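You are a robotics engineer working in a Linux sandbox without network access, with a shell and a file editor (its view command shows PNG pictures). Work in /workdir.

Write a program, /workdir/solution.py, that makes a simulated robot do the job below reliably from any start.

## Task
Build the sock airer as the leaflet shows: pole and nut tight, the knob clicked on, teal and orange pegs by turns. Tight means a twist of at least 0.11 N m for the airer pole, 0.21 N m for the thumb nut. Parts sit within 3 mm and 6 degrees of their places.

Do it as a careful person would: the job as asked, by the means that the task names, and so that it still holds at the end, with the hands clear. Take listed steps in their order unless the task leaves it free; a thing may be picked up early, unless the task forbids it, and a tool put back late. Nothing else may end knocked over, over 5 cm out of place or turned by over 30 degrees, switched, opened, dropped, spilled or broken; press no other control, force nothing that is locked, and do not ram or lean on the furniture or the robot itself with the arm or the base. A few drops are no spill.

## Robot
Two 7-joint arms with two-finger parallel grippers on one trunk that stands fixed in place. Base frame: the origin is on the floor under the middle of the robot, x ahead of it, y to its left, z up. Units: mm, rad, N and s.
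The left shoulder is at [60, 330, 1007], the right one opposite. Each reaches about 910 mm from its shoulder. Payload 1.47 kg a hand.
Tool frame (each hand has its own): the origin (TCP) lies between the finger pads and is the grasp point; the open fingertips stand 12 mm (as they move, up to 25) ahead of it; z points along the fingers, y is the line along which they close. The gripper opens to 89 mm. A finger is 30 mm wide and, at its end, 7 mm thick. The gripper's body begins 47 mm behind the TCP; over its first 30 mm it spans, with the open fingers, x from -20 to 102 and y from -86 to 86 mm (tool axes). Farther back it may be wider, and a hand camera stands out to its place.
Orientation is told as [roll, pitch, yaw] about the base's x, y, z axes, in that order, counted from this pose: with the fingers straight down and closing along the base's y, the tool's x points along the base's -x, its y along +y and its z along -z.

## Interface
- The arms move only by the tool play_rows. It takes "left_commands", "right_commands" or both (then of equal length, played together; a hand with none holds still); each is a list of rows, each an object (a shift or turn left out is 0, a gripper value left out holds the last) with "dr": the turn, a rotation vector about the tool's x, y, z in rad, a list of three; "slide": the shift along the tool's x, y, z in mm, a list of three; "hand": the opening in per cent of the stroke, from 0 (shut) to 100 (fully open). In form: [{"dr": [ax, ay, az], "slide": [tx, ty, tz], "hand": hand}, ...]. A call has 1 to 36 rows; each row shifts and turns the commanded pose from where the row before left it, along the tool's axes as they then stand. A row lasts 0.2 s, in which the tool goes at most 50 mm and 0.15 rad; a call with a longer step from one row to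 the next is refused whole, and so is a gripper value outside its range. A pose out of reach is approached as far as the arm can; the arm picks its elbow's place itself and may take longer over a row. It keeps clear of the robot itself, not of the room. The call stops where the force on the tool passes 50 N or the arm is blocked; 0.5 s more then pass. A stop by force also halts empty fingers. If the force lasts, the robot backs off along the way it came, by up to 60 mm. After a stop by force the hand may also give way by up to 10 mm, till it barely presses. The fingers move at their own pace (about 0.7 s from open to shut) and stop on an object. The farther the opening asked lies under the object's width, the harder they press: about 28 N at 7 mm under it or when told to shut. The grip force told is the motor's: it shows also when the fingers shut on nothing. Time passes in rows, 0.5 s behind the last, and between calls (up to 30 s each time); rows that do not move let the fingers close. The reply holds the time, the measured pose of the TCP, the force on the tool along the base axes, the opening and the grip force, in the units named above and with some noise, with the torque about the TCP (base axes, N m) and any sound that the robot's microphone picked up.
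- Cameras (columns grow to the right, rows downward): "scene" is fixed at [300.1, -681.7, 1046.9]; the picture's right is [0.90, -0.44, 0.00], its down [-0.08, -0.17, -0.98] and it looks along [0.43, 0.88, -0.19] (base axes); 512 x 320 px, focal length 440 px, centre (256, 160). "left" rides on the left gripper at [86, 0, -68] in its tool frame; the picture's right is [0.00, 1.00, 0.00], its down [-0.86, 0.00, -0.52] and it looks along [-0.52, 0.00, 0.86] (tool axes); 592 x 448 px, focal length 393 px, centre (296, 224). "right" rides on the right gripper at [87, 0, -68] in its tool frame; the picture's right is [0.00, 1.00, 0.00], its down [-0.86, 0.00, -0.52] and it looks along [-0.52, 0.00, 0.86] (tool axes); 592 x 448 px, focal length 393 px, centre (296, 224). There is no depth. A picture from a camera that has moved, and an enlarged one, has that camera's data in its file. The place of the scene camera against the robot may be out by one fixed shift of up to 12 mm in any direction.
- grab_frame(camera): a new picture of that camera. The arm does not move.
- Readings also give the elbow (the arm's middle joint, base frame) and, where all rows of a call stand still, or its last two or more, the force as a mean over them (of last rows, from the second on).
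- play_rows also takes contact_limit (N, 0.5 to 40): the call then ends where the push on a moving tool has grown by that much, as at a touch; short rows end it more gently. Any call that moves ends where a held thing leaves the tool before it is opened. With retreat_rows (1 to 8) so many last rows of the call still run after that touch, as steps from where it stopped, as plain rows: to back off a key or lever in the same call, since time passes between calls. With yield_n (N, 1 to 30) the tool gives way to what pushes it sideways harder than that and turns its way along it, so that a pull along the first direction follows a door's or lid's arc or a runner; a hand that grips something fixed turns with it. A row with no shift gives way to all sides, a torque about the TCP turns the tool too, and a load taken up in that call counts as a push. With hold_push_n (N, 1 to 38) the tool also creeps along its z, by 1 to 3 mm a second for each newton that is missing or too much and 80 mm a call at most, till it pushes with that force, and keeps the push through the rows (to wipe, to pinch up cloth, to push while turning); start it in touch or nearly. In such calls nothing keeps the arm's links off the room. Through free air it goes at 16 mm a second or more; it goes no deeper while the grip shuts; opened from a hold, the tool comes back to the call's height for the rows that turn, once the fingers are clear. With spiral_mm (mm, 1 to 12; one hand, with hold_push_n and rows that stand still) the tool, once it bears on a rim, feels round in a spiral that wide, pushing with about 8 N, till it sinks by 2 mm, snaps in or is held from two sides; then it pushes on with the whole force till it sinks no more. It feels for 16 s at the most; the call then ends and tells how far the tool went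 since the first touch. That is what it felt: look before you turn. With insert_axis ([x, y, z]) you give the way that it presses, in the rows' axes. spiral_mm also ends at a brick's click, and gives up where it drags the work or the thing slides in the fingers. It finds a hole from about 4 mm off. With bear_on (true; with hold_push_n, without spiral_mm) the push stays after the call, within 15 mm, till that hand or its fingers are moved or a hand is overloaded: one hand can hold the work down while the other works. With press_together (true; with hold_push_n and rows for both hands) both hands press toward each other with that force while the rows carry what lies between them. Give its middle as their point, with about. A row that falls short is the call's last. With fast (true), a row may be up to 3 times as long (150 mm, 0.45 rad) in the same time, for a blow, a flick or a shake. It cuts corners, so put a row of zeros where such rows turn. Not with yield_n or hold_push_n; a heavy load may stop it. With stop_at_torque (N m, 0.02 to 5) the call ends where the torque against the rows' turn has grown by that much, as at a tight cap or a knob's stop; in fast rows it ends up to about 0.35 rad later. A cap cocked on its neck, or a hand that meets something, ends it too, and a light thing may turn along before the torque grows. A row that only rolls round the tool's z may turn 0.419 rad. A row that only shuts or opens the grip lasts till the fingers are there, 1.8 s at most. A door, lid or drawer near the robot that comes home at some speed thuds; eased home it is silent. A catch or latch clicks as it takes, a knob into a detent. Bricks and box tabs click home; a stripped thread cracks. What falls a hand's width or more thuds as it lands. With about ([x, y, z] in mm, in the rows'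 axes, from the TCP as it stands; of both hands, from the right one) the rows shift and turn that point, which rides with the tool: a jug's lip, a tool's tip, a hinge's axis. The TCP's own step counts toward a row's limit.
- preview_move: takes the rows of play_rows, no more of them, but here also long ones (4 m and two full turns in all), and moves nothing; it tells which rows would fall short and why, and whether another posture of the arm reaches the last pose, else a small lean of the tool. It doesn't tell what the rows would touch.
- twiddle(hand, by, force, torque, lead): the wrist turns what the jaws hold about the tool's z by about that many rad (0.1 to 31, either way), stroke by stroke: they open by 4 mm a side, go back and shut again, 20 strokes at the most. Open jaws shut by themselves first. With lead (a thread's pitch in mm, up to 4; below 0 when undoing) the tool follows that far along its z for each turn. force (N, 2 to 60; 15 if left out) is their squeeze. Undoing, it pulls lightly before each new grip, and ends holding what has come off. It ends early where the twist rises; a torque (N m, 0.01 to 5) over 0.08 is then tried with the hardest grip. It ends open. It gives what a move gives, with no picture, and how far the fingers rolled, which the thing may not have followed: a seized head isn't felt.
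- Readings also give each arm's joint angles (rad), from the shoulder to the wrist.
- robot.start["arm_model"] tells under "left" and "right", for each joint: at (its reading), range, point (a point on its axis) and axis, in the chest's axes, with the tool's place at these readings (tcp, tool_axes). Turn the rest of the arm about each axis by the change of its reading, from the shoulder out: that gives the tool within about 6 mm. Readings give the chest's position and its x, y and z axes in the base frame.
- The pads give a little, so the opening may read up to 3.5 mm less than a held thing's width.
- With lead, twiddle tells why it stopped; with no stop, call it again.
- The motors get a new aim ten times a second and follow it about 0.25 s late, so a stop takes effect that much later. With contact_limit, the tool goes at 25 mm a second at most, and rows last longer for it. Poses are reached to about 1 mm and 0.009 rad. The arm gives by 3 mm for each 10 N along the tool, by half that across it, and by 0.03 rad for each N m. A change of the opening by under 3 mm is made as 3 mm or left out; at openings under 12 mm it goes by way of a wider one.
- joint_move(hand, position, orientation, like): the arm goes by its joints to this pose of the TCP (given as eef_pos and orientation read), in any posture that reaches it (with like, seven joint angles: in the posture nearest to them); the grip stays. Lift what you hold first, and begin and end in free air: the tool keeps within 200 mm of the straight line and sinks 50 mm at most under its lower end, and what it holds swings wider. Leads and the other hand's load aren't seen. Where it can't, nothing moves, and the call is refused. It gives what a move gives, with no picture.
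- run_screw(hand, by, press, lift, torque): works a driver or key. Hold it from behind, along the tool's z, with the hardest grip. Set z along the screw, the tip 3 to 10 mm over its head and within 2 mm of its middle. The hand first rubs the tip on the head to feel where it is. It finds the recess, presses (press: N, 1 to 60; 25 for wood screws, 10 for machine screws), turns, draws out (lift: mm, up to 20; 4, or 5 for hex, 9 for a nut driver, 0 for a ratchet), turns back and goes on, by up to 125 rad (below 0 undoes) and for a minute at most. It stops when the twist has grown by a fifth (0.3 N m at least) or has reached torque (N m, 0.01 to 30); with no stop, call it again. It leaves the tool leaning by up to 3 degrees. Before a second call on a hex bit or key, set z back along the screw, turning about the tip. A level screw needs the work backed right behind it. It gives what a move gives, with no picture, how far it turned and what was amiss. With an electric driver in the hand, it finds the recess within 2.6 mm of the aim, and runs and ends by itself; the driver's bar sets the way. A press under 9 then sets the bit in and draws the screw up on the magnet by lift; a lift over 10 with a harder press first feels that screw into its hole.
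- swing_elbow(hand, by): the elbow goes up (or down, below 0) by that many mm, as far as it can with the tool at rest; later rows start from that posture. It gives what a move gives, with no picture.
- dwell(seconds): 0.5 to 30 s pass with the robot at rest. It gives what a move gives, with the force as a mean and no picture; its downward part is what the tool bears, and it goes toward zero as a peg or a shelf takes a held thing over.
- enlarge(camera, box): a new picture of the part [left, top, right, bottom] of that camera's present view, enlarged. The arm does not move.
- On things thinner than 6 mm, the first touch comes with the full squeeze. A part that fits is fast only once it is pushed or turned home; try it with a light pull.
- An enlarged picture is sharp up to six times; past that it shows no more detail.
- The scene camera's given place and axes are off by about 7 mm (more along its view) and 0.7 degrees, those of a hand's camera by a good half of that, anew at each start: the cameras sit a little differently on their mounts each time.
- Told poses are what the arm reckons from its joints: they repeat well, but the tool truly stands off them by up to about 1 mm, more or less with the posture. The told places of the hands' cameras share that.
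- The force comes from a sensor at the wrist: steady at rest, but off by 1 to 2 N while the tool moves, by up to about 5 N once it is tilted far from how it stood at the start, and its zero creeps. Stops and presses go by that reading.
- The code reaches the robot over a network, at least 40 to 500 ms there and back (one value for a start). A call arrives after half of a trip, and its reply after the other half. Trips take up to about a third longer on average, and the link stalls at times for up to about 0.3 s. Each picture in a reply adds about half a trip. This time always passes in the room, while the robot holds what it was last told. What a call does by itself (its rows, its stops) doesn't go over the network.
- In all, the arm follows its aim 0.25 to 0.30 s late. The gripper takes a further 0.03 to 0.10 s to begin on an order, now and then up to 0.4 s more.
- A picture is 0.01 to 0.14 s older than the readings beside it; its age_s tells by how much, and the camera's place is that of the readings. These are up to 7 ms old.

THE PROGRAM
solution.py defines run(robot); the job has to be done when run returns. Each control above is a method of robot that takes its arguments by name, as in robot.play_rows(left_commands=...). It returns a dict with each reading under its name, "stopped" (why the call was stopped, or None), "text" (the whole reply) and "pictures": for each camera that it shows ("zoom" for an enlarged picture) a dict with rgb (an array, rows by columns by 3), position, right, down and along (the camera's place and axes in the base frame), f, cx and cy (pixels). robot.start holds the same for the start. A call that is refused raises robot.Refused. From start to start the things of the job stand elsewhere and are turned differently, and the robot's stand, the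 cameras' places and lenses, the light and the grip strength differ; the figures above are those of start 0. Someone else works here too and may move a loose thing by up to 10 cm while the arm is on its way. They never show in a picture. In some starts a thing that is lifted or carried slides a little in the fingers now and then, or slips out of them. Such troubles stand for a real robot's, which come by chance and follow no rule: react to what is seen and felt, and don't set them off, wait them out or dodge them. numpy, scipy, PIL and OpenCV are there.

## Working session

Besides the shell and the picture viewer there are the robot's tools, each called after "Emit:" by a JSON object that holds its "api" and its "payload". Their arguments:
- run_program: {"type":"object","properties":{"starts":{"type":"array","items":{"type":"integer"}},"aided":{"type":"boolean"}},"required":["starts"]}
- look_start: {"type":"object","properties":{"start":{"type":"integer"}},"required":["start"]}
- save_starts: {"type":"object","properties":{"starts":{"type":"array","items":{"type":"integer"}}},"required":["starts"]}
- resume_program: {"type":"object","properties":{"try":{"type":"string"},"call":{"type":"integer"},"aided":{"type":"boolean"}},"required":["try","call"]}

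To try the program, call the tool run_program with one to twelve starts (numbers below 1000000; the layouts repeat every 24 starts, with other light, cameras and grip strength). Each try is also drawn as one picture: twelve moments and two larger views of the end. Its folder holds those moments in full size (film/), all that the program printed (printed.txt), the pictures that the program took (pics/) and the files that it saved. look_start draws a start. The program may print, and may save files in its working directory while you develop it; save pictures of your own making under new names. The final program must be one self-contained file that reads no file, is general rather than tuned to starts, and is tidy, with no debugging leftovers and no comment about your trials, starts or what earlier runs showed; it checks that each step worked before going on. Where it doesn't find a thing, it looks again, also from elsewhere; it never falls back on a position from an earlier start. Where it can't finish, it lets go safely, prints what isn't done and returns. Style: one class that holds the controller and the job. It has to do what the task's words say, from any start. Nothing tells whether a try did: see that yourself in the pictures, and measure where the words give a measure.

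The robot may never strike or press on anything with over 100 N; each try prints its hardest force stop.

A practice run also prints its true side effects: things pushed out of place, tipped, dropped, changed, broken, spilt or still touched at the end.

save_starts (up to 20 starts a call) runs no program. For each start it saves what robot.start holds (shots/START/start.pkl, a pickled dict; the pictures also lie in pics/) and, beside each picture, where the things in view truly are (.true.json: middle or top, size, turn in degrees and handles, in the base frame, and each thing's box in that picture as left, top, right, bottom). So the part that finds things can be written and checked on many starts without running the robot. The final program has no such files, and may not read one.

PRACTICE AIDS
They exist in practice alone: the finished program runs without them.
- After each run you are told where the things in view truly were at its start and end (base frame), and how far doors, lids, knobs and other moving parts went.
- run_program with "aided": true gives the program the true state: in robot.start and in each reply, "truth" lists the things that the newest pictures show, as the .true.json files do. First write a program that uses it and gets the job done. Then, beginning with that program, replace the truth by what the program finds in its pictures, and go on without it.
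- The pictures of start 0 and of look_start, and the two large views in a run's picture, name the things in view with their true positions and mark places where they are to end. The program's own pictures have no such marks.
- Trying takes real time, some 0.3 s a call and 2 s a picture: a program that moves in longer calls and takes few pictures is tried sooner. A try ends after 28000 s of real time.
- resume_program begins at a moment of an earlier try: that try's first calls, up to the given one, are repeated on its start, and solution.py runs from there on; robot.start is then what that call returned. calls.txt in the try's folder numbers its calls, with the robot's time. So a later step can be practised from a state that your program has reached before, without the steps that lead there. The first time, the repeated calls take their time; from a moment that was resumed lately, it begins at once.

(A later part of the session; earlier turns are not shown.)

Emit:
{"api": "run_program", "payload": {"starts": [62,63,64,65,66,67,68,81]}}

```text
start 62: the program ran to its end; ended at 1703 s after 656 calls; force stops 0; side effects: none; picture: runs/033_start62/film.png
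truly, at the start (base frame, mm): airer foot middle [727.0, 210.0, 756.0], turned -92.0 degrees; bearing bush middle [839.0, -75.0, 753.0], turned -65.0 degrees; airer hub middle [697.0, 60.0, 752.0], turned -77.0 degrees; airer arm middle [541.0, 406.0, 762.0], turned -89.0 degrees; dolly peg middle [685.0, -135.0, 781.0], turned -120.0 degrees; airer arm middle [583.0, 406.0, 762.0], turned -89.0 degrees; dolly peg middle [665.0, -170.0, 781.0], turned -120.0 degrees; airer arm middle [625.0, 407.0, 762.0], turned -89.0 degrees; dolly peg middle [645.0, -205.0, 781.0], turned -120.0 degrees; airer arm middle [667.0, 407.0, 762.0], turned -89.0 degrees; dolly peg middle [719.0, -155.0, 781.0], turned -120.0 degrees; airer arm middle [709.0, 408.0, 762.0], turned -89.0 degrees; dolly peg middle [699.0, -190.0, 781.0], turned -120.0 degrees; airer arm middle [751.0, 408.0, 762.0], turned -89.0 degrees; dolly peg middle [679.0, -225.0, 781.0], turned -120.0 degrees; clamp disc middle [812.0, -16.0, 753.0], turned -65.0 degrees
truly, at the end (base frame, mm): airer foot middle [609.0, 191.0, 756.0], turned -95.0 degrees; airer hub middle [609.0, 191.0, 885.0], turned -56.0 degrees; airer arm middle [570.0, 250.0, 895.0], turned 124.0 degrees; dolly peg middle [685.0, -135.0, 781.0], turned -120.0 degrees; airer arm middle [640.0, 255.0, 894.0], turned 64.0 degrees; dolly peg middle [665.0, -170.0, 781.0], turned -120.0 degrees; airer arm middle [578.0, 128.0, 895.0], turned -116.0 degrees; dolly peg middle [645.0, -205.0, 781.0], turned -120.0 degrees; airer arm middle [648.0, 132.0, 894.0], turned -56.0 degrees; dolly peg middle [719.0, -155.0, 781.0], turned -120.0 degrees; airer arm middle [539.0, 187.0, 895.0], turned -176.0 degrees; dolly peg middle [699.0, -190.0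, 781.0], turned -120.0 degrees; airer arm middle [680.0, 196.0, 894.0], turned 4.0 degrees; dolly peg middle [679.0, -225.0, 781.0], turned -120.0 degrees; clamp disc middle [609.0, 192.0, 914.0], turned -29.0 degrees; airer pole middle [609.0, 191.0, 851.0], turned -34.0 degrees
Setback while trying to fit the hub: the hub slipped out of the fingers.
Setback while trying to fit the arms: the arm slipped out of the fingers.
Setback while trying to click on the knob: the knob slipped out of the fingers.
Setback while trying to click on the knob: no hand can get at the part.
Setback while trying to click on the knob: no hand can get at the part.
Setback while trying to click on the knob: no hand can get at the part.
Setback while trying to click on the knob: no hand can get at the part.
Setback while trying to click on the knob: no hand can get at the part.
FAILED click on the knob
real 1850 cpu 100

start 63: the program ran to its end; ended at 1813 s after 626 calls; force stops 0; side effects: airer knob on the floor; picture: runs/033_start63/film.png
truly, at the start (base frame, mm): airer foot middle [744.0, 175.0, 756.0], turned -73.0 degrees; bearing bush middle [794.0, -44.0, 753.0], turned -78.0 degrees; airer hub middle [649.0, 30.0, 752.0], turned -102.0 degrees; airer arm middle [576.0, 514.0, 762.0], turned -97.0 degrees; dolly peg middle [645.0, -141.0, 781.0], turned -99.0 degrees; airer arm middle [618.0, 509.0, 762.0], turned -97.0 degrees; dolly peg middle [639.0, -181.0, 781.0], turned -99.0 degrees; airer arm middle [659.0, 504.0, 762.0], turned -97.0 degrees; dolly peg middle [632.0, -220.0, 781.0], turned -99.0 degrees; airer arm middle [701.0, 499.0, 762.0], turned -97.0 degrees; dolly peg middle [685.0, -148.0, 781.0], turned -99.0 degrees;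 airer arm middle [743.0, 494.0, 762.0], turned -97.0 degrees; dolly peg middle [678.0, -187.0, 781.0], turned -99.0 degrees; airer arm middle [784.0, 488.0, 762.0], turned -97.0 degrees; dolly peg middle [672.0, -226.0, 781.0], turned -99.0 degrees; clamp disc middle [781.0, 20.0, 753.0], turned -78.0 degrees
truly, at the end (base frame, mm): airer foot middle [611.0, 181.0, 756.0], turned -75.0 degrees; airer hub middle [611.0, 181.0, 885.0], turned -106.0 degrees; airer arm middle [562.0, 232.0, 895.0], turned 134.0 degrees; airer arm middle [630.0, 249.0, 895.0], turned 74.0 degrees; dolly peg middle [639.0, -181.0, 781.0], turned -99.0 degrees; airer arm middle [591.0, 113.0, 894.0], turned -106.0 degrees; dolly peg middle [632.0, -220.0, 781.0], turned -99.0 degrees; airer arm middle [659.0, 130.0, 894.0], turned -46.0 degrees; airer arm middle [542.0, 164.0, 894.0], turned -166.0 degrees; airer arm middle [679.0, 198.0, 895.0], turned 14.0 degrees; clamp disc middle [611.0, 181.0, 914.0], turned -89.0 degrees; airer pole middle [611.0, 181.0, 851.0], turned -160.0 degrees; thumb nut middle [611.0, 181.0, 926.0], turned -93.0 degrees; top knob middle [679.0, -234.0, 12.0], turned -174.0 degrees; arm rest middle [682.0, 516.0, 752.0], turned -97.0 degrees
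Setback while trying to screw on the pole: the pole slipped out of the fingers.
Setback while trying to fit the arms: the arm slipped out of the fingers.
Setback while trying to fit the disc: the disc slipped out of the fingers.
Setback while trying to click on the knob: the knob slipped out of the fingers.
Setback while trying to click on the knob: no loose knob is to be seen.
Setback while trying to click on the knob: no loose knob is to be seen.
Setback while trying to click on the knob: no loose knob is to be seen.
Setback while trying to click on the knob: no loose knob is to be seen.
Setback while trying to click on the knob: no loose knob is to be seen.
FAILED click on the knob
real 1943 cpu 158

start 64: the program ran to its end; ended at 3088 s after 1063 calls; force stops 0; side effects: none; picture: runs/033_start64/film.png
truly, at the start (base frame, mm): airer foot middle [716.0, 181.0, 756.0], turned -95.0 degrees; bearing bush middle [843.0, -65.0, 753.0], turned -93.0 degrees; airer hub middle [634.0, 24.0, 752.0], turned -101.0 degrees; airer arm middle [555.0, 412.0, 762.0], turned -107.0 degrees; dolly peg middle [638.0, -91.0, 781.0], turned -91.0 degrees; airer arm middle [595.0, 400.0, 762.0], turned -107.0 degrees; dolly peg middle [638.0, -131.0, 781.0], turned -91.0 degrees; airer arm middle [635.0, 387.0, 762.0], turned -107.0 degrees; dolly peg middle [637.0, -171.0, 781.0], turned -91.0 degrees; airer arm middle [675.0, 374.0, 762.0], turned -107.0 degrees; dolly peg middle [678.0, -91.0, 781.0], turned -91.0 degrees; airer arm middle [715.0, 362.0, 762.0], turned -107.0 degrees; dolly peg middle [678.0, -131.0, 781.0], turned -91.0 degrees; airer arm middle [755.0, 349.0, 762.0], turned -107.0 degrees; dolly peg middle [677.0, -171.0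, 781.0], turned -91.0 degrees; clamp disc middle [846.0, 0.0, 753.0], turned -93.0 degrees
truly, at the end (base frame, mm): airer foot middle [609.0, 192.0, 756.0], turned -97.0 degrees; bearing bush middle [610.0, 192.0, 868.0], turned -79.0 degrees; airer hub middle [610.0, 191.0, 885.0], turned -97.0 degrees; airer arm middle [554.0, 233.0, 895.0], turned 143.0 degrees; dolly peg middle [715.0, 235.0, 891.0], turned -71.0 degrees; airer arm middle [674.0, 218.0, 895.0], turned 23.0 degrees; dolly peg middle [704.0, 124.0, 889.0], turned -56.0 degrees; airer arm middle [601.0, 121.0, 894.0], turned -97.0 degrees; dolly peg middle [596.0, 77.0, 889.0], turned -27.0 degrees; airer arm middle [618.0, 261.0, 895.0], turned 83.0 degrees; dolly peg middle [624.0, 305.0, 891.0], turned -67.0 degrees; airer arm middle [545.0, 163.0, 894.0], turned -157.0 degrees; dolly peg middle [518.0, 260.0, 890.0], turned -62.0 degrees; airer arm middle [667.0, 150.0, 894.0], turned -35.0 degrees; dolly peg middle [504.0, 146.0, 889.0], turned -36.0 degrees; clamp disc middle [609.0, 191.0, 914.0], turned -84.0 degrees
Setback while trying to fit the arms: the arm slipped out of the fingers.
Setback while trying to fit the disc: the disc slipped out of the fingers.
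Setback while trying to screw on the nut: the nut slipped out of the fingers.
Setback while trying to fit the pegs: the teal peg slipped out of the fingers.
Setback while trying to fit the pegs: the teal peg slipped out of the fingers.
Setback while trying to fit the pegs: the right hand doesn't reach its place.
Setback while trying to fit the pegs: no loose orange peg is to be seen.
Setback while trying to fit the pegs: the orange peg slipped out of the fingers.
Setback while trying to fit the pegs: the right hand doesn't reach its place.
real 2998 cpu 158

start 65: the program ran to its end; ended at 1578 s after 629 calls; force stops 0; side effects: none; picture: runs/033_start65/film.png
truly, at the start (base frame, mm): airer foot middle [687.0, 214.0, 756.0], turned -114.0 degrees; bearing bush middle [817.0, -126.0, 753.0], turned -85.0 degrees; airer hub middle [671.0, 23.0, 752.0], turned -79.0 degrees; airer arm middle [576.0, 559.0, 762.0], turned -118.0 degrees; dolly peg middle [664.0, -104.0, 781.0], turned -64.0 degrees; airer arm middle [613.0, 540.0, 762.0], turned -118.0 degrees; dolly peg middle [682.0, -140.0, 781.0], turned -64.0 degrees; airer arm middle [650.0, 520.0, 762.0], turned -118.0 degrees; dolly peg middle [699.0, -176.0, 781.0], turned -64.0 degrees; airer arm middle [687.0, 501.0, 762.0], turned -118.0 degrees; dolly peg middle [700.0, -87.0, 781.0], turned -64.0 degrees; airer arm middle [725.0, 481.0, 762.0], turned -118.0 degrees; dolly peg middle [718.0, -123.0, 781.0], turned -64.0 degrees; airer arm middle [762.0, 462.0, 762.0], turned -118.0 degrees; dolly peg middle [735.0, -159.0, 781.0], turned -64.0 degrees; clamp disc middle [812.0, -61.0, 753.0], turned -85.0 degrees
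truly, at the end (base frame, mm): airer foot middle [590.0, 270.0, 756.0], turned -110.0 degrees; airer hub middle [590.0, 270.0, 885.0], turned -37.0 degrees; airer arm middle [655.0, 298.0, 894.0], turned 23.0 degrees; dolly peg middle [498.0, 339.0, 888.0], turned -18.0 degrees; airer arm middle [525.0, 242.0, 894.0], turned -157.0 degrees; dolly peg middle [683.0, 202.0, 889.0], turned -39.0 degrees; airer arm middle [647.0, 228.0, 894.0], turned -36.0 degrees; dolly peg middle [577.0, 157.0, 889.0], turned -84.0 degrees; airer arm middle [599.0, 340.0, 895.0], turned 83.0 degrees; dolly peg middle [604.0, 384.0, 890.0], turned -51.0 degrees; airer arm middle [582.0, 201.0, 894.0], turned -97.0 degrees; dolly peg middle [696.0, 316.0, 889.0], turned -21.0 degrees; airer arm middle [534.0, 312.0, 894.0], turned 143.0 degrees; dolly peg middle [485.0, 225.0, 889.0], turned -34.0 degrees; clamp disc middle [590.0, 270.0, 914.0], turned -48.0 degrees; airer pole middle [590.0, 270.0, 851.0], turned -48.0 degrees
Setback while trying to fit the bush: the bush slipped out of the fingers.
Setback while trying to fit the arms: the arm slipped out of the fingers.
Setback while trying to fit the pegs: the teal peg slipped out of the fingers.
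real 1791 cpu 65

start 66: the program ran to its end; ended at 1776 s after 629 calls; force stops 0; side effects: none; picture: runs/033_start66/film.png
truly, at the start (base frame, mm): airer foot middle [735.0, 196.0, 756.0], turned -101.0 degrees; bearing bush middle [838.0, -17.0, 753.0], turned -54.0 degrees; airer hub middle [667.0, -46.0, 752.0], turned -64.0 degrees; airer arm middle [531.0, 455.0, 762.0], turned -100.0 degrees; dolly peg middle [665.0, -134.0, 781.0], turned -89.0 degrees; airer arm middle [572.0, 448.0, 762.0], turned -100.0 degrees; dolly peg middle [665.0, -174.0, 781.0], turned -89.0 degrees; airer arm middle [614.0, 441.0, 762.0], turned -100.0 degrees; dolly peg middle [666.0, -214.0, 781.0], turned -89.0 degrees; airer arm middle [655.0, 434.0, 762.0], turned -100.0 degrees; dolly peg middle [705.0, -134.0, 781.0], turned -89.0 degrees; airer arm middle [696.0, 426.0, 762.0], turned -100.0 degrees; dolly peg middle [705.0, -174.0, 781.0], turned -89.0 degrees; airer arm middle [738.0, 419.0, 762.0], turned -100.0 degrees; dolly peg middle [706.0, -214.0, 781.0], turned -89.0 degrees; clamp disc middle [800.0, 35.0, 753.0], turned -54.0 degrees
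truly, at the end (base frame, mm): airer foot middle [600.0, 211.0, 756.0], turned -103.0 degrees; airer hub middle [600.0, 211.0, 885.0], turned -38.0 degrees; airer arm middle [544.0, 253.0, 897.0], turned 142.0 degrees; dolly peg middle [706.0, 254.0, 889.0], turned -58.0 degrees; airer arm middle [665.0, 237.0, 894.0], turned 22.0 degrees; airer arm middle [609.0, 280.0, 896.0], turned 83.0 degrees; dolly peg middle [690.0, 139.0, 889.0], turned -97.0 degrees; airer arm middle [535.0, 183.0, 895.0], turned -157.0 degrees; airer arm middle [655.0, 167.0, 894.0], turned -38.0 degrees; dolly peg middle [494.0, 166.0, 891.0], turned 146.0 degrees; clamp disc middle [600.0, 210.0, 914.0], turned -55.0 degrees; airer pole middle [600.0, 211.0, 851.0], turned -25.0 degrees; thumb nut middle [600.0, 211.0, 926.0], turned -69.0 degrees; top knob middle [600.0, 210.0, 950.0], turned -39.0 degrees; arm rest middle [637.0, 453.0, 752.0], turned -100.0 degrees
Setback while trying to fit the disc: the disc slipped out of the fingers.
Setback while trying to screw on the nut: the nut slipped out of the fingers.
Setback while trying to fit the pegs: the teal peg slipped out of the fingers.
Setback while trying to fit the pegs: no loose orange peg is to be seen.
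Setback while trying to fit the pegs: no loose orange peg is to be seen.
Setback while trying to fit the pegs: no loose orange peg is to be seen.
Setback while trying to fit the pegs: no loose orange peg is to be seen.
Setback while trying to fit the pegs: no loose orange peg is to be seen.
Setback while trying to fit the pegs: no loose orange peg is to be seen.
FAILED fit the pegs
real 1957 cpu 68

start 67: the program ran to its end; ended at 1997 s after 757 calls; force stops 0; side effects: none; picture: runs/033_start67/film.png
truly, at the start (base frame, mm): airer foot middle [719.0, 216.0, 756.0], turned -108.0 degrees; bearing bush middle [839.0, -104.0, 753.0], turned -55.0 degrees; airer hub middle [597.0, 68.0, 752.0], turned -100.0 degrees; airer arm middle [581.0, 414.0, 762.0], turned -74.0 degrees; dolly peg middle [672.0, -141.0, 781.0], turned -102.0 degrees; airer arm middle [622.0, 426.0, 762.0], turned -74.0 degrees; dolly peg middle [664.0, -180.0, 781.0], turned -102.0 degrees; airer arm middle [662.0, 437.0, 762.0], turned -74.0 degrees; dolly peg middle [655.0, -219.0, 781.0], turned -102.0 degrees; airer arm middle [703.0, 448.0, 762.0], turned -74.0 degrees; dolly peg middle [711.0, -149.0, 781.0], turned -102.0 degrees; airer arm middle [743.0, 460.0, 762.0], turned -74.0 degrees; dolly peg middle [703.0, -188.0, 781.0], turned -102.0 degrees; airer arm middle [784.0, 471.0, 762.0], turned -74.0 degrees; dolly peg middle [695.0, -228.0, 781.0], turned -102.0 degrees; clamp disc middle [802.0, -51.0, 753.0], turned -55.0 degrees
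truly, at the end (base frame, mm): airer foot middle [611.0, 199.0, 756.0], turned -112.0 degrees; airer hub middle [610.0, 199.0, 885.0], turned -101.0 degrees; airer arm middle [597.0, 130.0, 894.0], turned -101.0 degrees; dolly peg middle [524.0, 274.0, 888.0], turned -58.0 degrees; airer arm middle [624.0, 268.0, 895.0], turned 79.0 degrees; dolly peg middle [633.0, 311.0, 890.0], turned -36.0 degrees; airer arm middle [663.0, 152.0, 894.0], turned -41.0 degrees; dolly peg middle [588.0, 86.0, 889.0], turned -58.0 degrees; airer arm middle [558.0, 245.0, 894.0], turned 139.0 degrees; dolly peg middle [697.0, 122.0, 889.0], turned -99.0 degrees; airer arm middle [544.0, 177.0, 895.0], turned -161.0 degrees; dolly peg middle [720.0, 236.0, 889.0], turned -62.0 degrees; airer arm middle [677.0, 222.0, 894.0], turned 19.0 degrees; dolly peg middle [502.0, 163.0, 890.0], turned -37.0 degrees; clamp disc middle [611.0, 199.0, 914.0], turned -59.0 degrees; airer pole middle [611.0, 199.0, 851.0], turned -28.0 degrees
Setback while trying to screw on the pole: the pole slipped out of the fingers.
Setback while trying to fit the hub: the hub slipped out of the fingers.
Setback while trying to fit the arms: the arm slipped out of the fingers.
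Setback while trying to fit the arms: no loose arm is to be seen.
Setback while trying to screw on the nut: the nut slipped out of the fingers.
real 2178 cpu 113

start 68: the program ran to its end; ended at 1997 s after 714 calls; force stops 0; side effects: none; picture: runs/033_start68/film.png
truly, at the start (base frame, mm): airer foot middle [740.0, 206.0, 756.0], turned -119.0 degrees; bearing bush middle [803.0, -27.0, 753.0], turned -70.0 degrees; airer hub middle [685.0, 22.0, 752.0], turned -95.0 degrees; airer arm middle [593.0, 393.0, 762.0], turned -74.0 degrees; dolly peg middle [628.0, -92.0, 781.0], turned -71.0 degrees; airer arm middle [633.0, 404.0, 762.0], turned -74.0 degrees; dolly peg middle [641.0, -130.0, 781.0], turned -71.0 degrees; airer arm middle [674.0, 415.0, 762.0], turned -74.0 degrees; dolly peg middle [654.0, -167.0, 781.0], turned -71.0 degrees; airer arm middle [714.0, 427.0, 762.0], turned -74.0 degrees; dolly peg middle [666.0, -79.0, 781.0], turned -71.0 degrees; airer arm middle [754.0, 438.0, 762.0], turned -74.0 degrees; dolly peg middle [679.0, -116.0, 781.0], turned -71.0 degrees; airer arm middle [795.0, 449.0, 762.0], turned -74.0 degrees; dolly peg middle [692.0, -154.0, 781.0], turned -71.0 degrees; clamp disc middle [782.0, 34.0, 753.0], turned -70.0 degrees
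truly, at the end (base frame, mm): airer foot middle [632.0, 210.0, 756.0], turned -120.0 degrees; airer hub middle [632.0, 210.0, 885.0], turned -101.0 degrees; airer arm middle [618.0, 141.0, 894.0], turned -101.0 degrees; dolly peg middle [547.0, 286.0, 890.0], turned -30.0 degrees; airer arm middle [646.0, 279.0, 896.0], turned 79.0 degrees; dolly peg middle [718.0, 134.0, 889.0], turned -40.0 degrees; airer arm middle [685.0, 163.0, 894.0], turned -41.0 degrees; dolly peg middle [609.0, 97.0, 889.0], turned -53.0 degrees; airer arm middle [580.0, 257.0, 895.0], turned 138.0 degrees; dolly peg middle [654.0, 323.0, 893.0], turned -63.0 degrees; airer arm middle [565.0, 188.0, 894.0], turned -162.0 degrees; dolly peg middle [741.0, 247.0, 892.0], turned -33.0 degrees; airer arm middle [699.0, 233.0, 896.0], turned 19.0 degrees; dolly peg middle [523.0, 174.0, 889.0], turned 13.0 degrees; clamp disc middle [632.0, 209.0, 914.0], turned -86.0 degrees; airer pole middle [632.0, 210.0, 851.0], turned -44.0 degrees
Setback while trying to fit the arms: the arm slipped out of the fingers.
Setback while trying to screw on the nut: the nut slipped out of the fingers.
Setback while trying to fit the pegs: the orange peg slipped out of the fingers.
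real 2069 cpu 82

start 81: the program ran to its end; ended at 2864 s after 988 calls; force stops 0; side effects: airer peg3 on the floor; picture: runs/033_start81/film.png
truly, at the start (base frame, mm): airer foot middle [715.0, 234.0, 756.0], turned -76.0 degrees; bearing bush middle [828.0, 17.0, 753.0], turned -81.0 degrees; airer hub middle [594.0, 45.0, 752.0], turned -95.0 degrees; airer arm middle [575.0, 432.0, 762.0], turned -91.0 degrees; dolly peg middle [634.0, -130.0, 781.0], turned -61.0 degrees; airer arm middle [617.0, 432.0, 762.0], turned -91.0 degrees; dolly peg middle [653.0, -165.0, 781.0], turned -61.0 degrees; airer arm middle [659.0, 431.0, 762.0], turned -91.0 degrees; dolly peg middle [672.0, -200.0, 781.0], turned -61.0 degrees; airer arm middle [701.0, 430.0, 762.0], turned -91.0 degrees; dolly peg middle [669.0, -111.0, 781.0], turned -61.0 degrees; airer arm middle [743.0, 430.0, 762.0], turned -91.0 degrees; dolly peg middle [688.0, -146.0, 781.0], turned -61.0 degrees; airer arm middle [785.0, 429.0, 762.0], turned -91.0 degrees; dolly peg middle [708.0, -181.0, 781.0], turned -61.0 degrees; clamp disc middle [818.0, 81.0, 753.0], turned -81.0 degrees
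truly, at the end (base frame, mm): airer foot middle [590.0, 261.0, 756.0], turned -75.0 degrees; airer hub middle [590.0, 261.0, 885.0], turned -99.0 degrees; airer arm middle [578.0, 191.0, 894.0], turned -99.0 degrees; dolly peg middle [571.0, 148.0, 889.0], turned -48.0 degrees; airer arm middle [601.0, 330.0, 896.0], turned 81.0 degrees; dolly peg middle [483.0, 220.0, 889.0], turned -37.0 degrees; airer arm middle [536.0, 306.0, 896.0], turned 141.0 degrees; dolly peg middle [674.0, -211.0, 781.0], turned -60.0 degrees; airer arm middle [646.0, 219.0, 894.0], turned -36.0 degrees; airer arm middle [524.0, 236.0, 894.0], turned -159.0 degrees; dolly peg middle [697.0, 302.0, 890.0], turned -18.0 degrees; airer arm middle [656.0, 286.0, 895.0], turned 21.0 degrees; dolly peg middle [683.0, 193.0, 889.0], turned -19.0 degrees; clamp disc middle [590.0, 261.0, 914.0], turned -87.0 degrees; airer pole middle [590.0, 261.0, 851.0], turned -53.0 degrees; thumb nut middle [590.0, 261.0, 926.0], turned -90.0 degrees
Setback while trying to fit the bush: the fingers met something at the bush.
Setback while trying to fit the arms: the arm slipped out of the fingers.
Setback while trying to fit the arms: the arm slipped out of the fingers.
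Setback while trying to fit the arms: the arm can't be got the right way up.
Setback while trying to fit the pegs: the orange peg isn't where it was.
Setback while trying to fit the pegs: the orange peg slipped out of the fingers.
Setback while trying to fit the pegs: the orange peg slipped out of the fingers.
Setback while trying to fit the pegs: no loose orange peg is to be seen.
Setback while trying to fit the pegs: no loose orange peg is to be seen.
Setback while trying to fit the pegs: no loose orange peg is to be seen.
Setback while trying to fit the pegs: no loose orange peg is to be seen.
Setback while trying to fit the pegs: no loose orange peg is to be seen.
Setback while trying to fit the pegs: no loose orange peg is to be seen.
FAILED fit the pegs
real 2856 cpu 225
```

```bash
cd /workdir && wc -l dev/p*.py && cat dev/opts.py && cat dev/build.sh && cat dev/lg.sh dev/ev.sh && ls
```

```text
   162 dev/p1_geom.py
   455 dev/p2_vision.py
   165 dev/p2b_stray.py
   381 dev/p3_control.py
   209 dev/p4_take.py
   210 dev/p5_rescue.py
   272 dev/p6_steps.py
   140 dev/p9_dev.py
  1994 total
STOP=99;RETRY=True;AFTER=''
DROPS={'pole':.2,'bush':.35,'hub':.35,'arm':.9,'disc':.35,'nut':.3,'knob':.3,'teal peg':.8,'orange peg':.8}
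#!/bin/bash
cd /workdir
cat dev/p1_geom.py dev/p2_vision.py dev/p2b_stray.py dev/p3_control.py dev/p4_take.py dev/p5_rescue.py dev/p6_steps.py > solution.py
if [ "$1" != final ]; then cat dev/p9_dev.py >> solution.py; fi
python3 -c "import ast;ast.parse(open('/workdir/solution.py').read())"
#!/bin/bash
# usage: lg.sh run [from-pattern] : compact log
sed -n "/${2:-.}/,\$p" /workdir/runs/$1*/log.txt | sed -E "${T:-s/ T=\[[^]]*\]//;} ${Q:-s/ q=\[[^]]*\]//;}"' s/: the force on the tool changed.*//; s/ t=[0-9.]+ r[0-9.]+//; s/\{.contact_limit.: ([0-9.]+)\}/L\1/; s/stopped in row/stop/; s/ \((left|right) hand\)//; s/  +/ /g' | cut -c1-${W:-200}
#!/bin/bash
grep -E "DROP |LOC|SEARCH|SNATCH|LAY|OVER|PRINT|TAKE.*stray|STOCK|BUG|leant" runs/$1*/log.txt | sed -E 's/STOCK.*missing/STOCK missing/; s/array//g; s/ +/ /g; s/Setback while trying to //' | uniq | grep -v "missing \[\]" | cut -c1-${W:-130}
bak4
bak5
dev
pics
runs
shots
solution.py
start0
```

```bash
cd /workdir && cat dev/p1_geom.py
```

```text
"""Builds the sock airer: foot, pole, bush, hub, six arms, disc, nut, knob and six pegs."""
from collections import Counter
from contextlib import suppress
from itertools import product
from types import SimpleNamespace

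import cv2
import numpy as np
from scipy.ndimage import gaussian_filter1d
from scipy.spatial.transform import Rotation

UP = np.array([0.0, 0.0, 1.0])
UPRIGHT = np.eye(3)
HANDS = ("left", "right")
OTHER = {"left": "right", "right": "left"}
TABLE = 740.0

# The arm: shoulder to wrist when stretched, and where the wrist lies from the TCP.
ARM_SPAN, WRIST_BACK, WRIST_ASIDE = 649.0, 247.0, 76.0
PLAIN_POSTURE = [0.0, 0.0, 0.0, 1.5, 0.0, 1.0, 0.0]
STROKE = 88.8
LOOK_DOWN = 0.544  # with the tool leaning by this, its camera looks straight down
FINGERS_DOWN = np.diag([1.0, -1.0, -1.0])
TOLD_ZERO = np.diag([-1.0, 1.0, -1.0])


# ---------------------------------------------------------------- geometry

def rot(vector):
    return Rotation.from_rotvec(np.asarray(vector, float)).as_matrix()


def rotvec(matrix):
    return Rotation.from_matrix(matrix).as_rotvec()


def yawed(angle):
    return rot(np.multiply.outer(angle, UP))


def unit(vector):
    vector = np.asarray(vector, float)
    return vector / (np.linalg.norm(vector, axis=-1, keepdims=True) + 1e-12)


def toward(angle):
    return np.array([np.cos(angle), np.sin(angle), 0.0])


def bearing(vector):
    return float(np.arctan2(vector[1], vector[0]))


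def wrap(angle, period=2 * np.pi):
    return (angle + period / 2) % period - period / 2


def level(point, z):
    return np.array([point[0], point[1], z], float)


def apart(a, b):
    """Distance seen from above."""
    return float(np.hypot(a[0] - b[0], a[1] - b[1]))


def swing(a, b):
    """The shortest turn, as a rotation vector, that takes direction a to direction b."""
    axis = np.cross(a, b)
    return unit(axis) * np.arctan2(np.linalg.norm(axis), np.dot(a, b))


def attitude(heading, lean=0.0, lean_to=None):
    """Tool axes: fingers down, camera toward heading, then leaning so that the fingers point toward lean_to."""
    lean_to = heading if lean_to is None else lean_to
    return rot(-lean * toward(lean_to + np.pi / 2)) @ yawed(heading) @ FINGERS_DOWN


def heading_and_lean(axes):
    """The heading of tool axes, and their lean as a rotation vector counted from that heading."""
    lean = swing(-UP, axes[:, 2])
    heading = bearing((rot(-lean) @ axes)[:, 0])
    return heading, yawed(-heading) @ lean


def wrist_point(shoulder, position, axes):
    behind = position - WRIST_BACK * axes[:, 2]
    aside = shoulder - behind
    return behind + WRIST_ASIDE * unit(aside - (aside @ axes[:, 2]) * axes[:, 2])


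def forearm_gaps(points, shoulder, position, axes):
    """Each point's distance from the wrist and forearm, with the elbow straight ahead of the shoulder or swung out."""
    gaps = []
    for anchor in (shoulder, shoulder + [130, 170 * np.sign(shoulder[1]), 150]):
        wrist = wrist_point(anchor, position, axes)
        along = np.clip((points - wrist) @ unit(anchor - wrist), 0, 400)
        gaps.append(np.linalg.norm(points - wrist - np.outer(along, unit(anchor - wrist)), axis=1)
                    - np.interp(along, [0, 150], [58, 75]))
    return np.minimum(*gaps)


def spare_reach(shoulder, position, axes):
    return ARM_SPAN - np.linalg.norm(wrist_point(shoulder, position, axes) - shoulder)


def within_reach(shoulder, position, axes, spare=5.0):
    """The position, drawn toward the shoulder as far as the arm needs."""
    while spare_reach(shoulder, position, axes) < spare and apart(position, shoulder) > 300:
        position = position + 2.0 * toward(bearing(shoulder - position))
    return position


def tip_ahead(width):
    """How far the fingertips stand ahead of the TCP at that opening."""
    return np.sqrt(55.0 ** 2 - (width / 2 - 8.9) ** 2) - 29.5


def gripper_boxes(width):
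    """The hand with its camera and wrist, as boxes in the tool's axes."""
    tip = tip_ahead(width)
    fingers = [[(-half, half), sorted((side * width / 2, side * (width / 2 + thick))), (tip - end, tip - start)]
               for side in (-1, 1)
               for half, thick, start, end in ((15.5, 7, 0, 12), (15.5, 13, 12, 42), (16, 24, 42, 58), (20, 48, 58, 95))]
    body = [[(-21, 29), (-51, 51), (-80, -44)], [(-38, 38), (-51, 51), (-152, -80)], [(-57, -32), (-18, 18), (-122, -81)],
            [(72, 114), (-22, 22), (-108, -60)], [(37, 82), (-10, 10), (-135, -92)], [(-40, 40), (-40, 40), (-290, -152)]]
    return np.array(fingers + body, float)


def box_cloud(boxes, step):
    """Points all through the boxes."""
    grids = [np.meshgrid(*(np.linspace(a, b, int(np.ceil((b - a) / step)) + 1) for a, b in box)) for box in boxes]
    return np.vstack([np.stack(grid, -1).reshape(-1, 3) for grid in grids])


def box_gaps(points, origin, axes, boxes):
    """Each point's distance from the nearest of the boxes."""
    local = ((points - origin) @ axes)[:, None]
    outside = np.maximum(np.maximum(boxes[..., 0] - local, local - boxes[..., 1]), 0)
    return np.sqrt(np.einsum("pbk,pbk->pb", outside, outside).min(axis=1))


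def lowest(origin, axes, boxes):
    return origin[2] + np.min(boxes * axes[2][:, None], axis=2).sum(axis=1).min()


def screened(eye, points, origin, axes, boxes):
    """Which points the boxes hide from the eye."""
    start, way = (eye - origin) @ axes, ((points - eye) @ axes)[:, None, :, None]
    cuts = (boxes - start[:, None]) / np.where(np.abs(way) < 1e-9, 1e-9, way)
    enter, leave = cuts.min(axis=3).max(axis=2), cuts.max(axis=3).min(axis=2)
    return np.any((enter < leave) & (enter < 0.995) & (leave > 0), axis=1)


def cheapest(options, surcharge):
    """Of pairs (cost, option), the one that costs least together with its surcharge, which is slow to work out."""
    best = np.inf, None
    for cost, option in sorted(options, key=lambda pair: pair[0]):
        if cost >= best[0]:
            break
        best = min(best, (cost + surcharge(option), option), key=lambda pair: pair[0])
    return best
```

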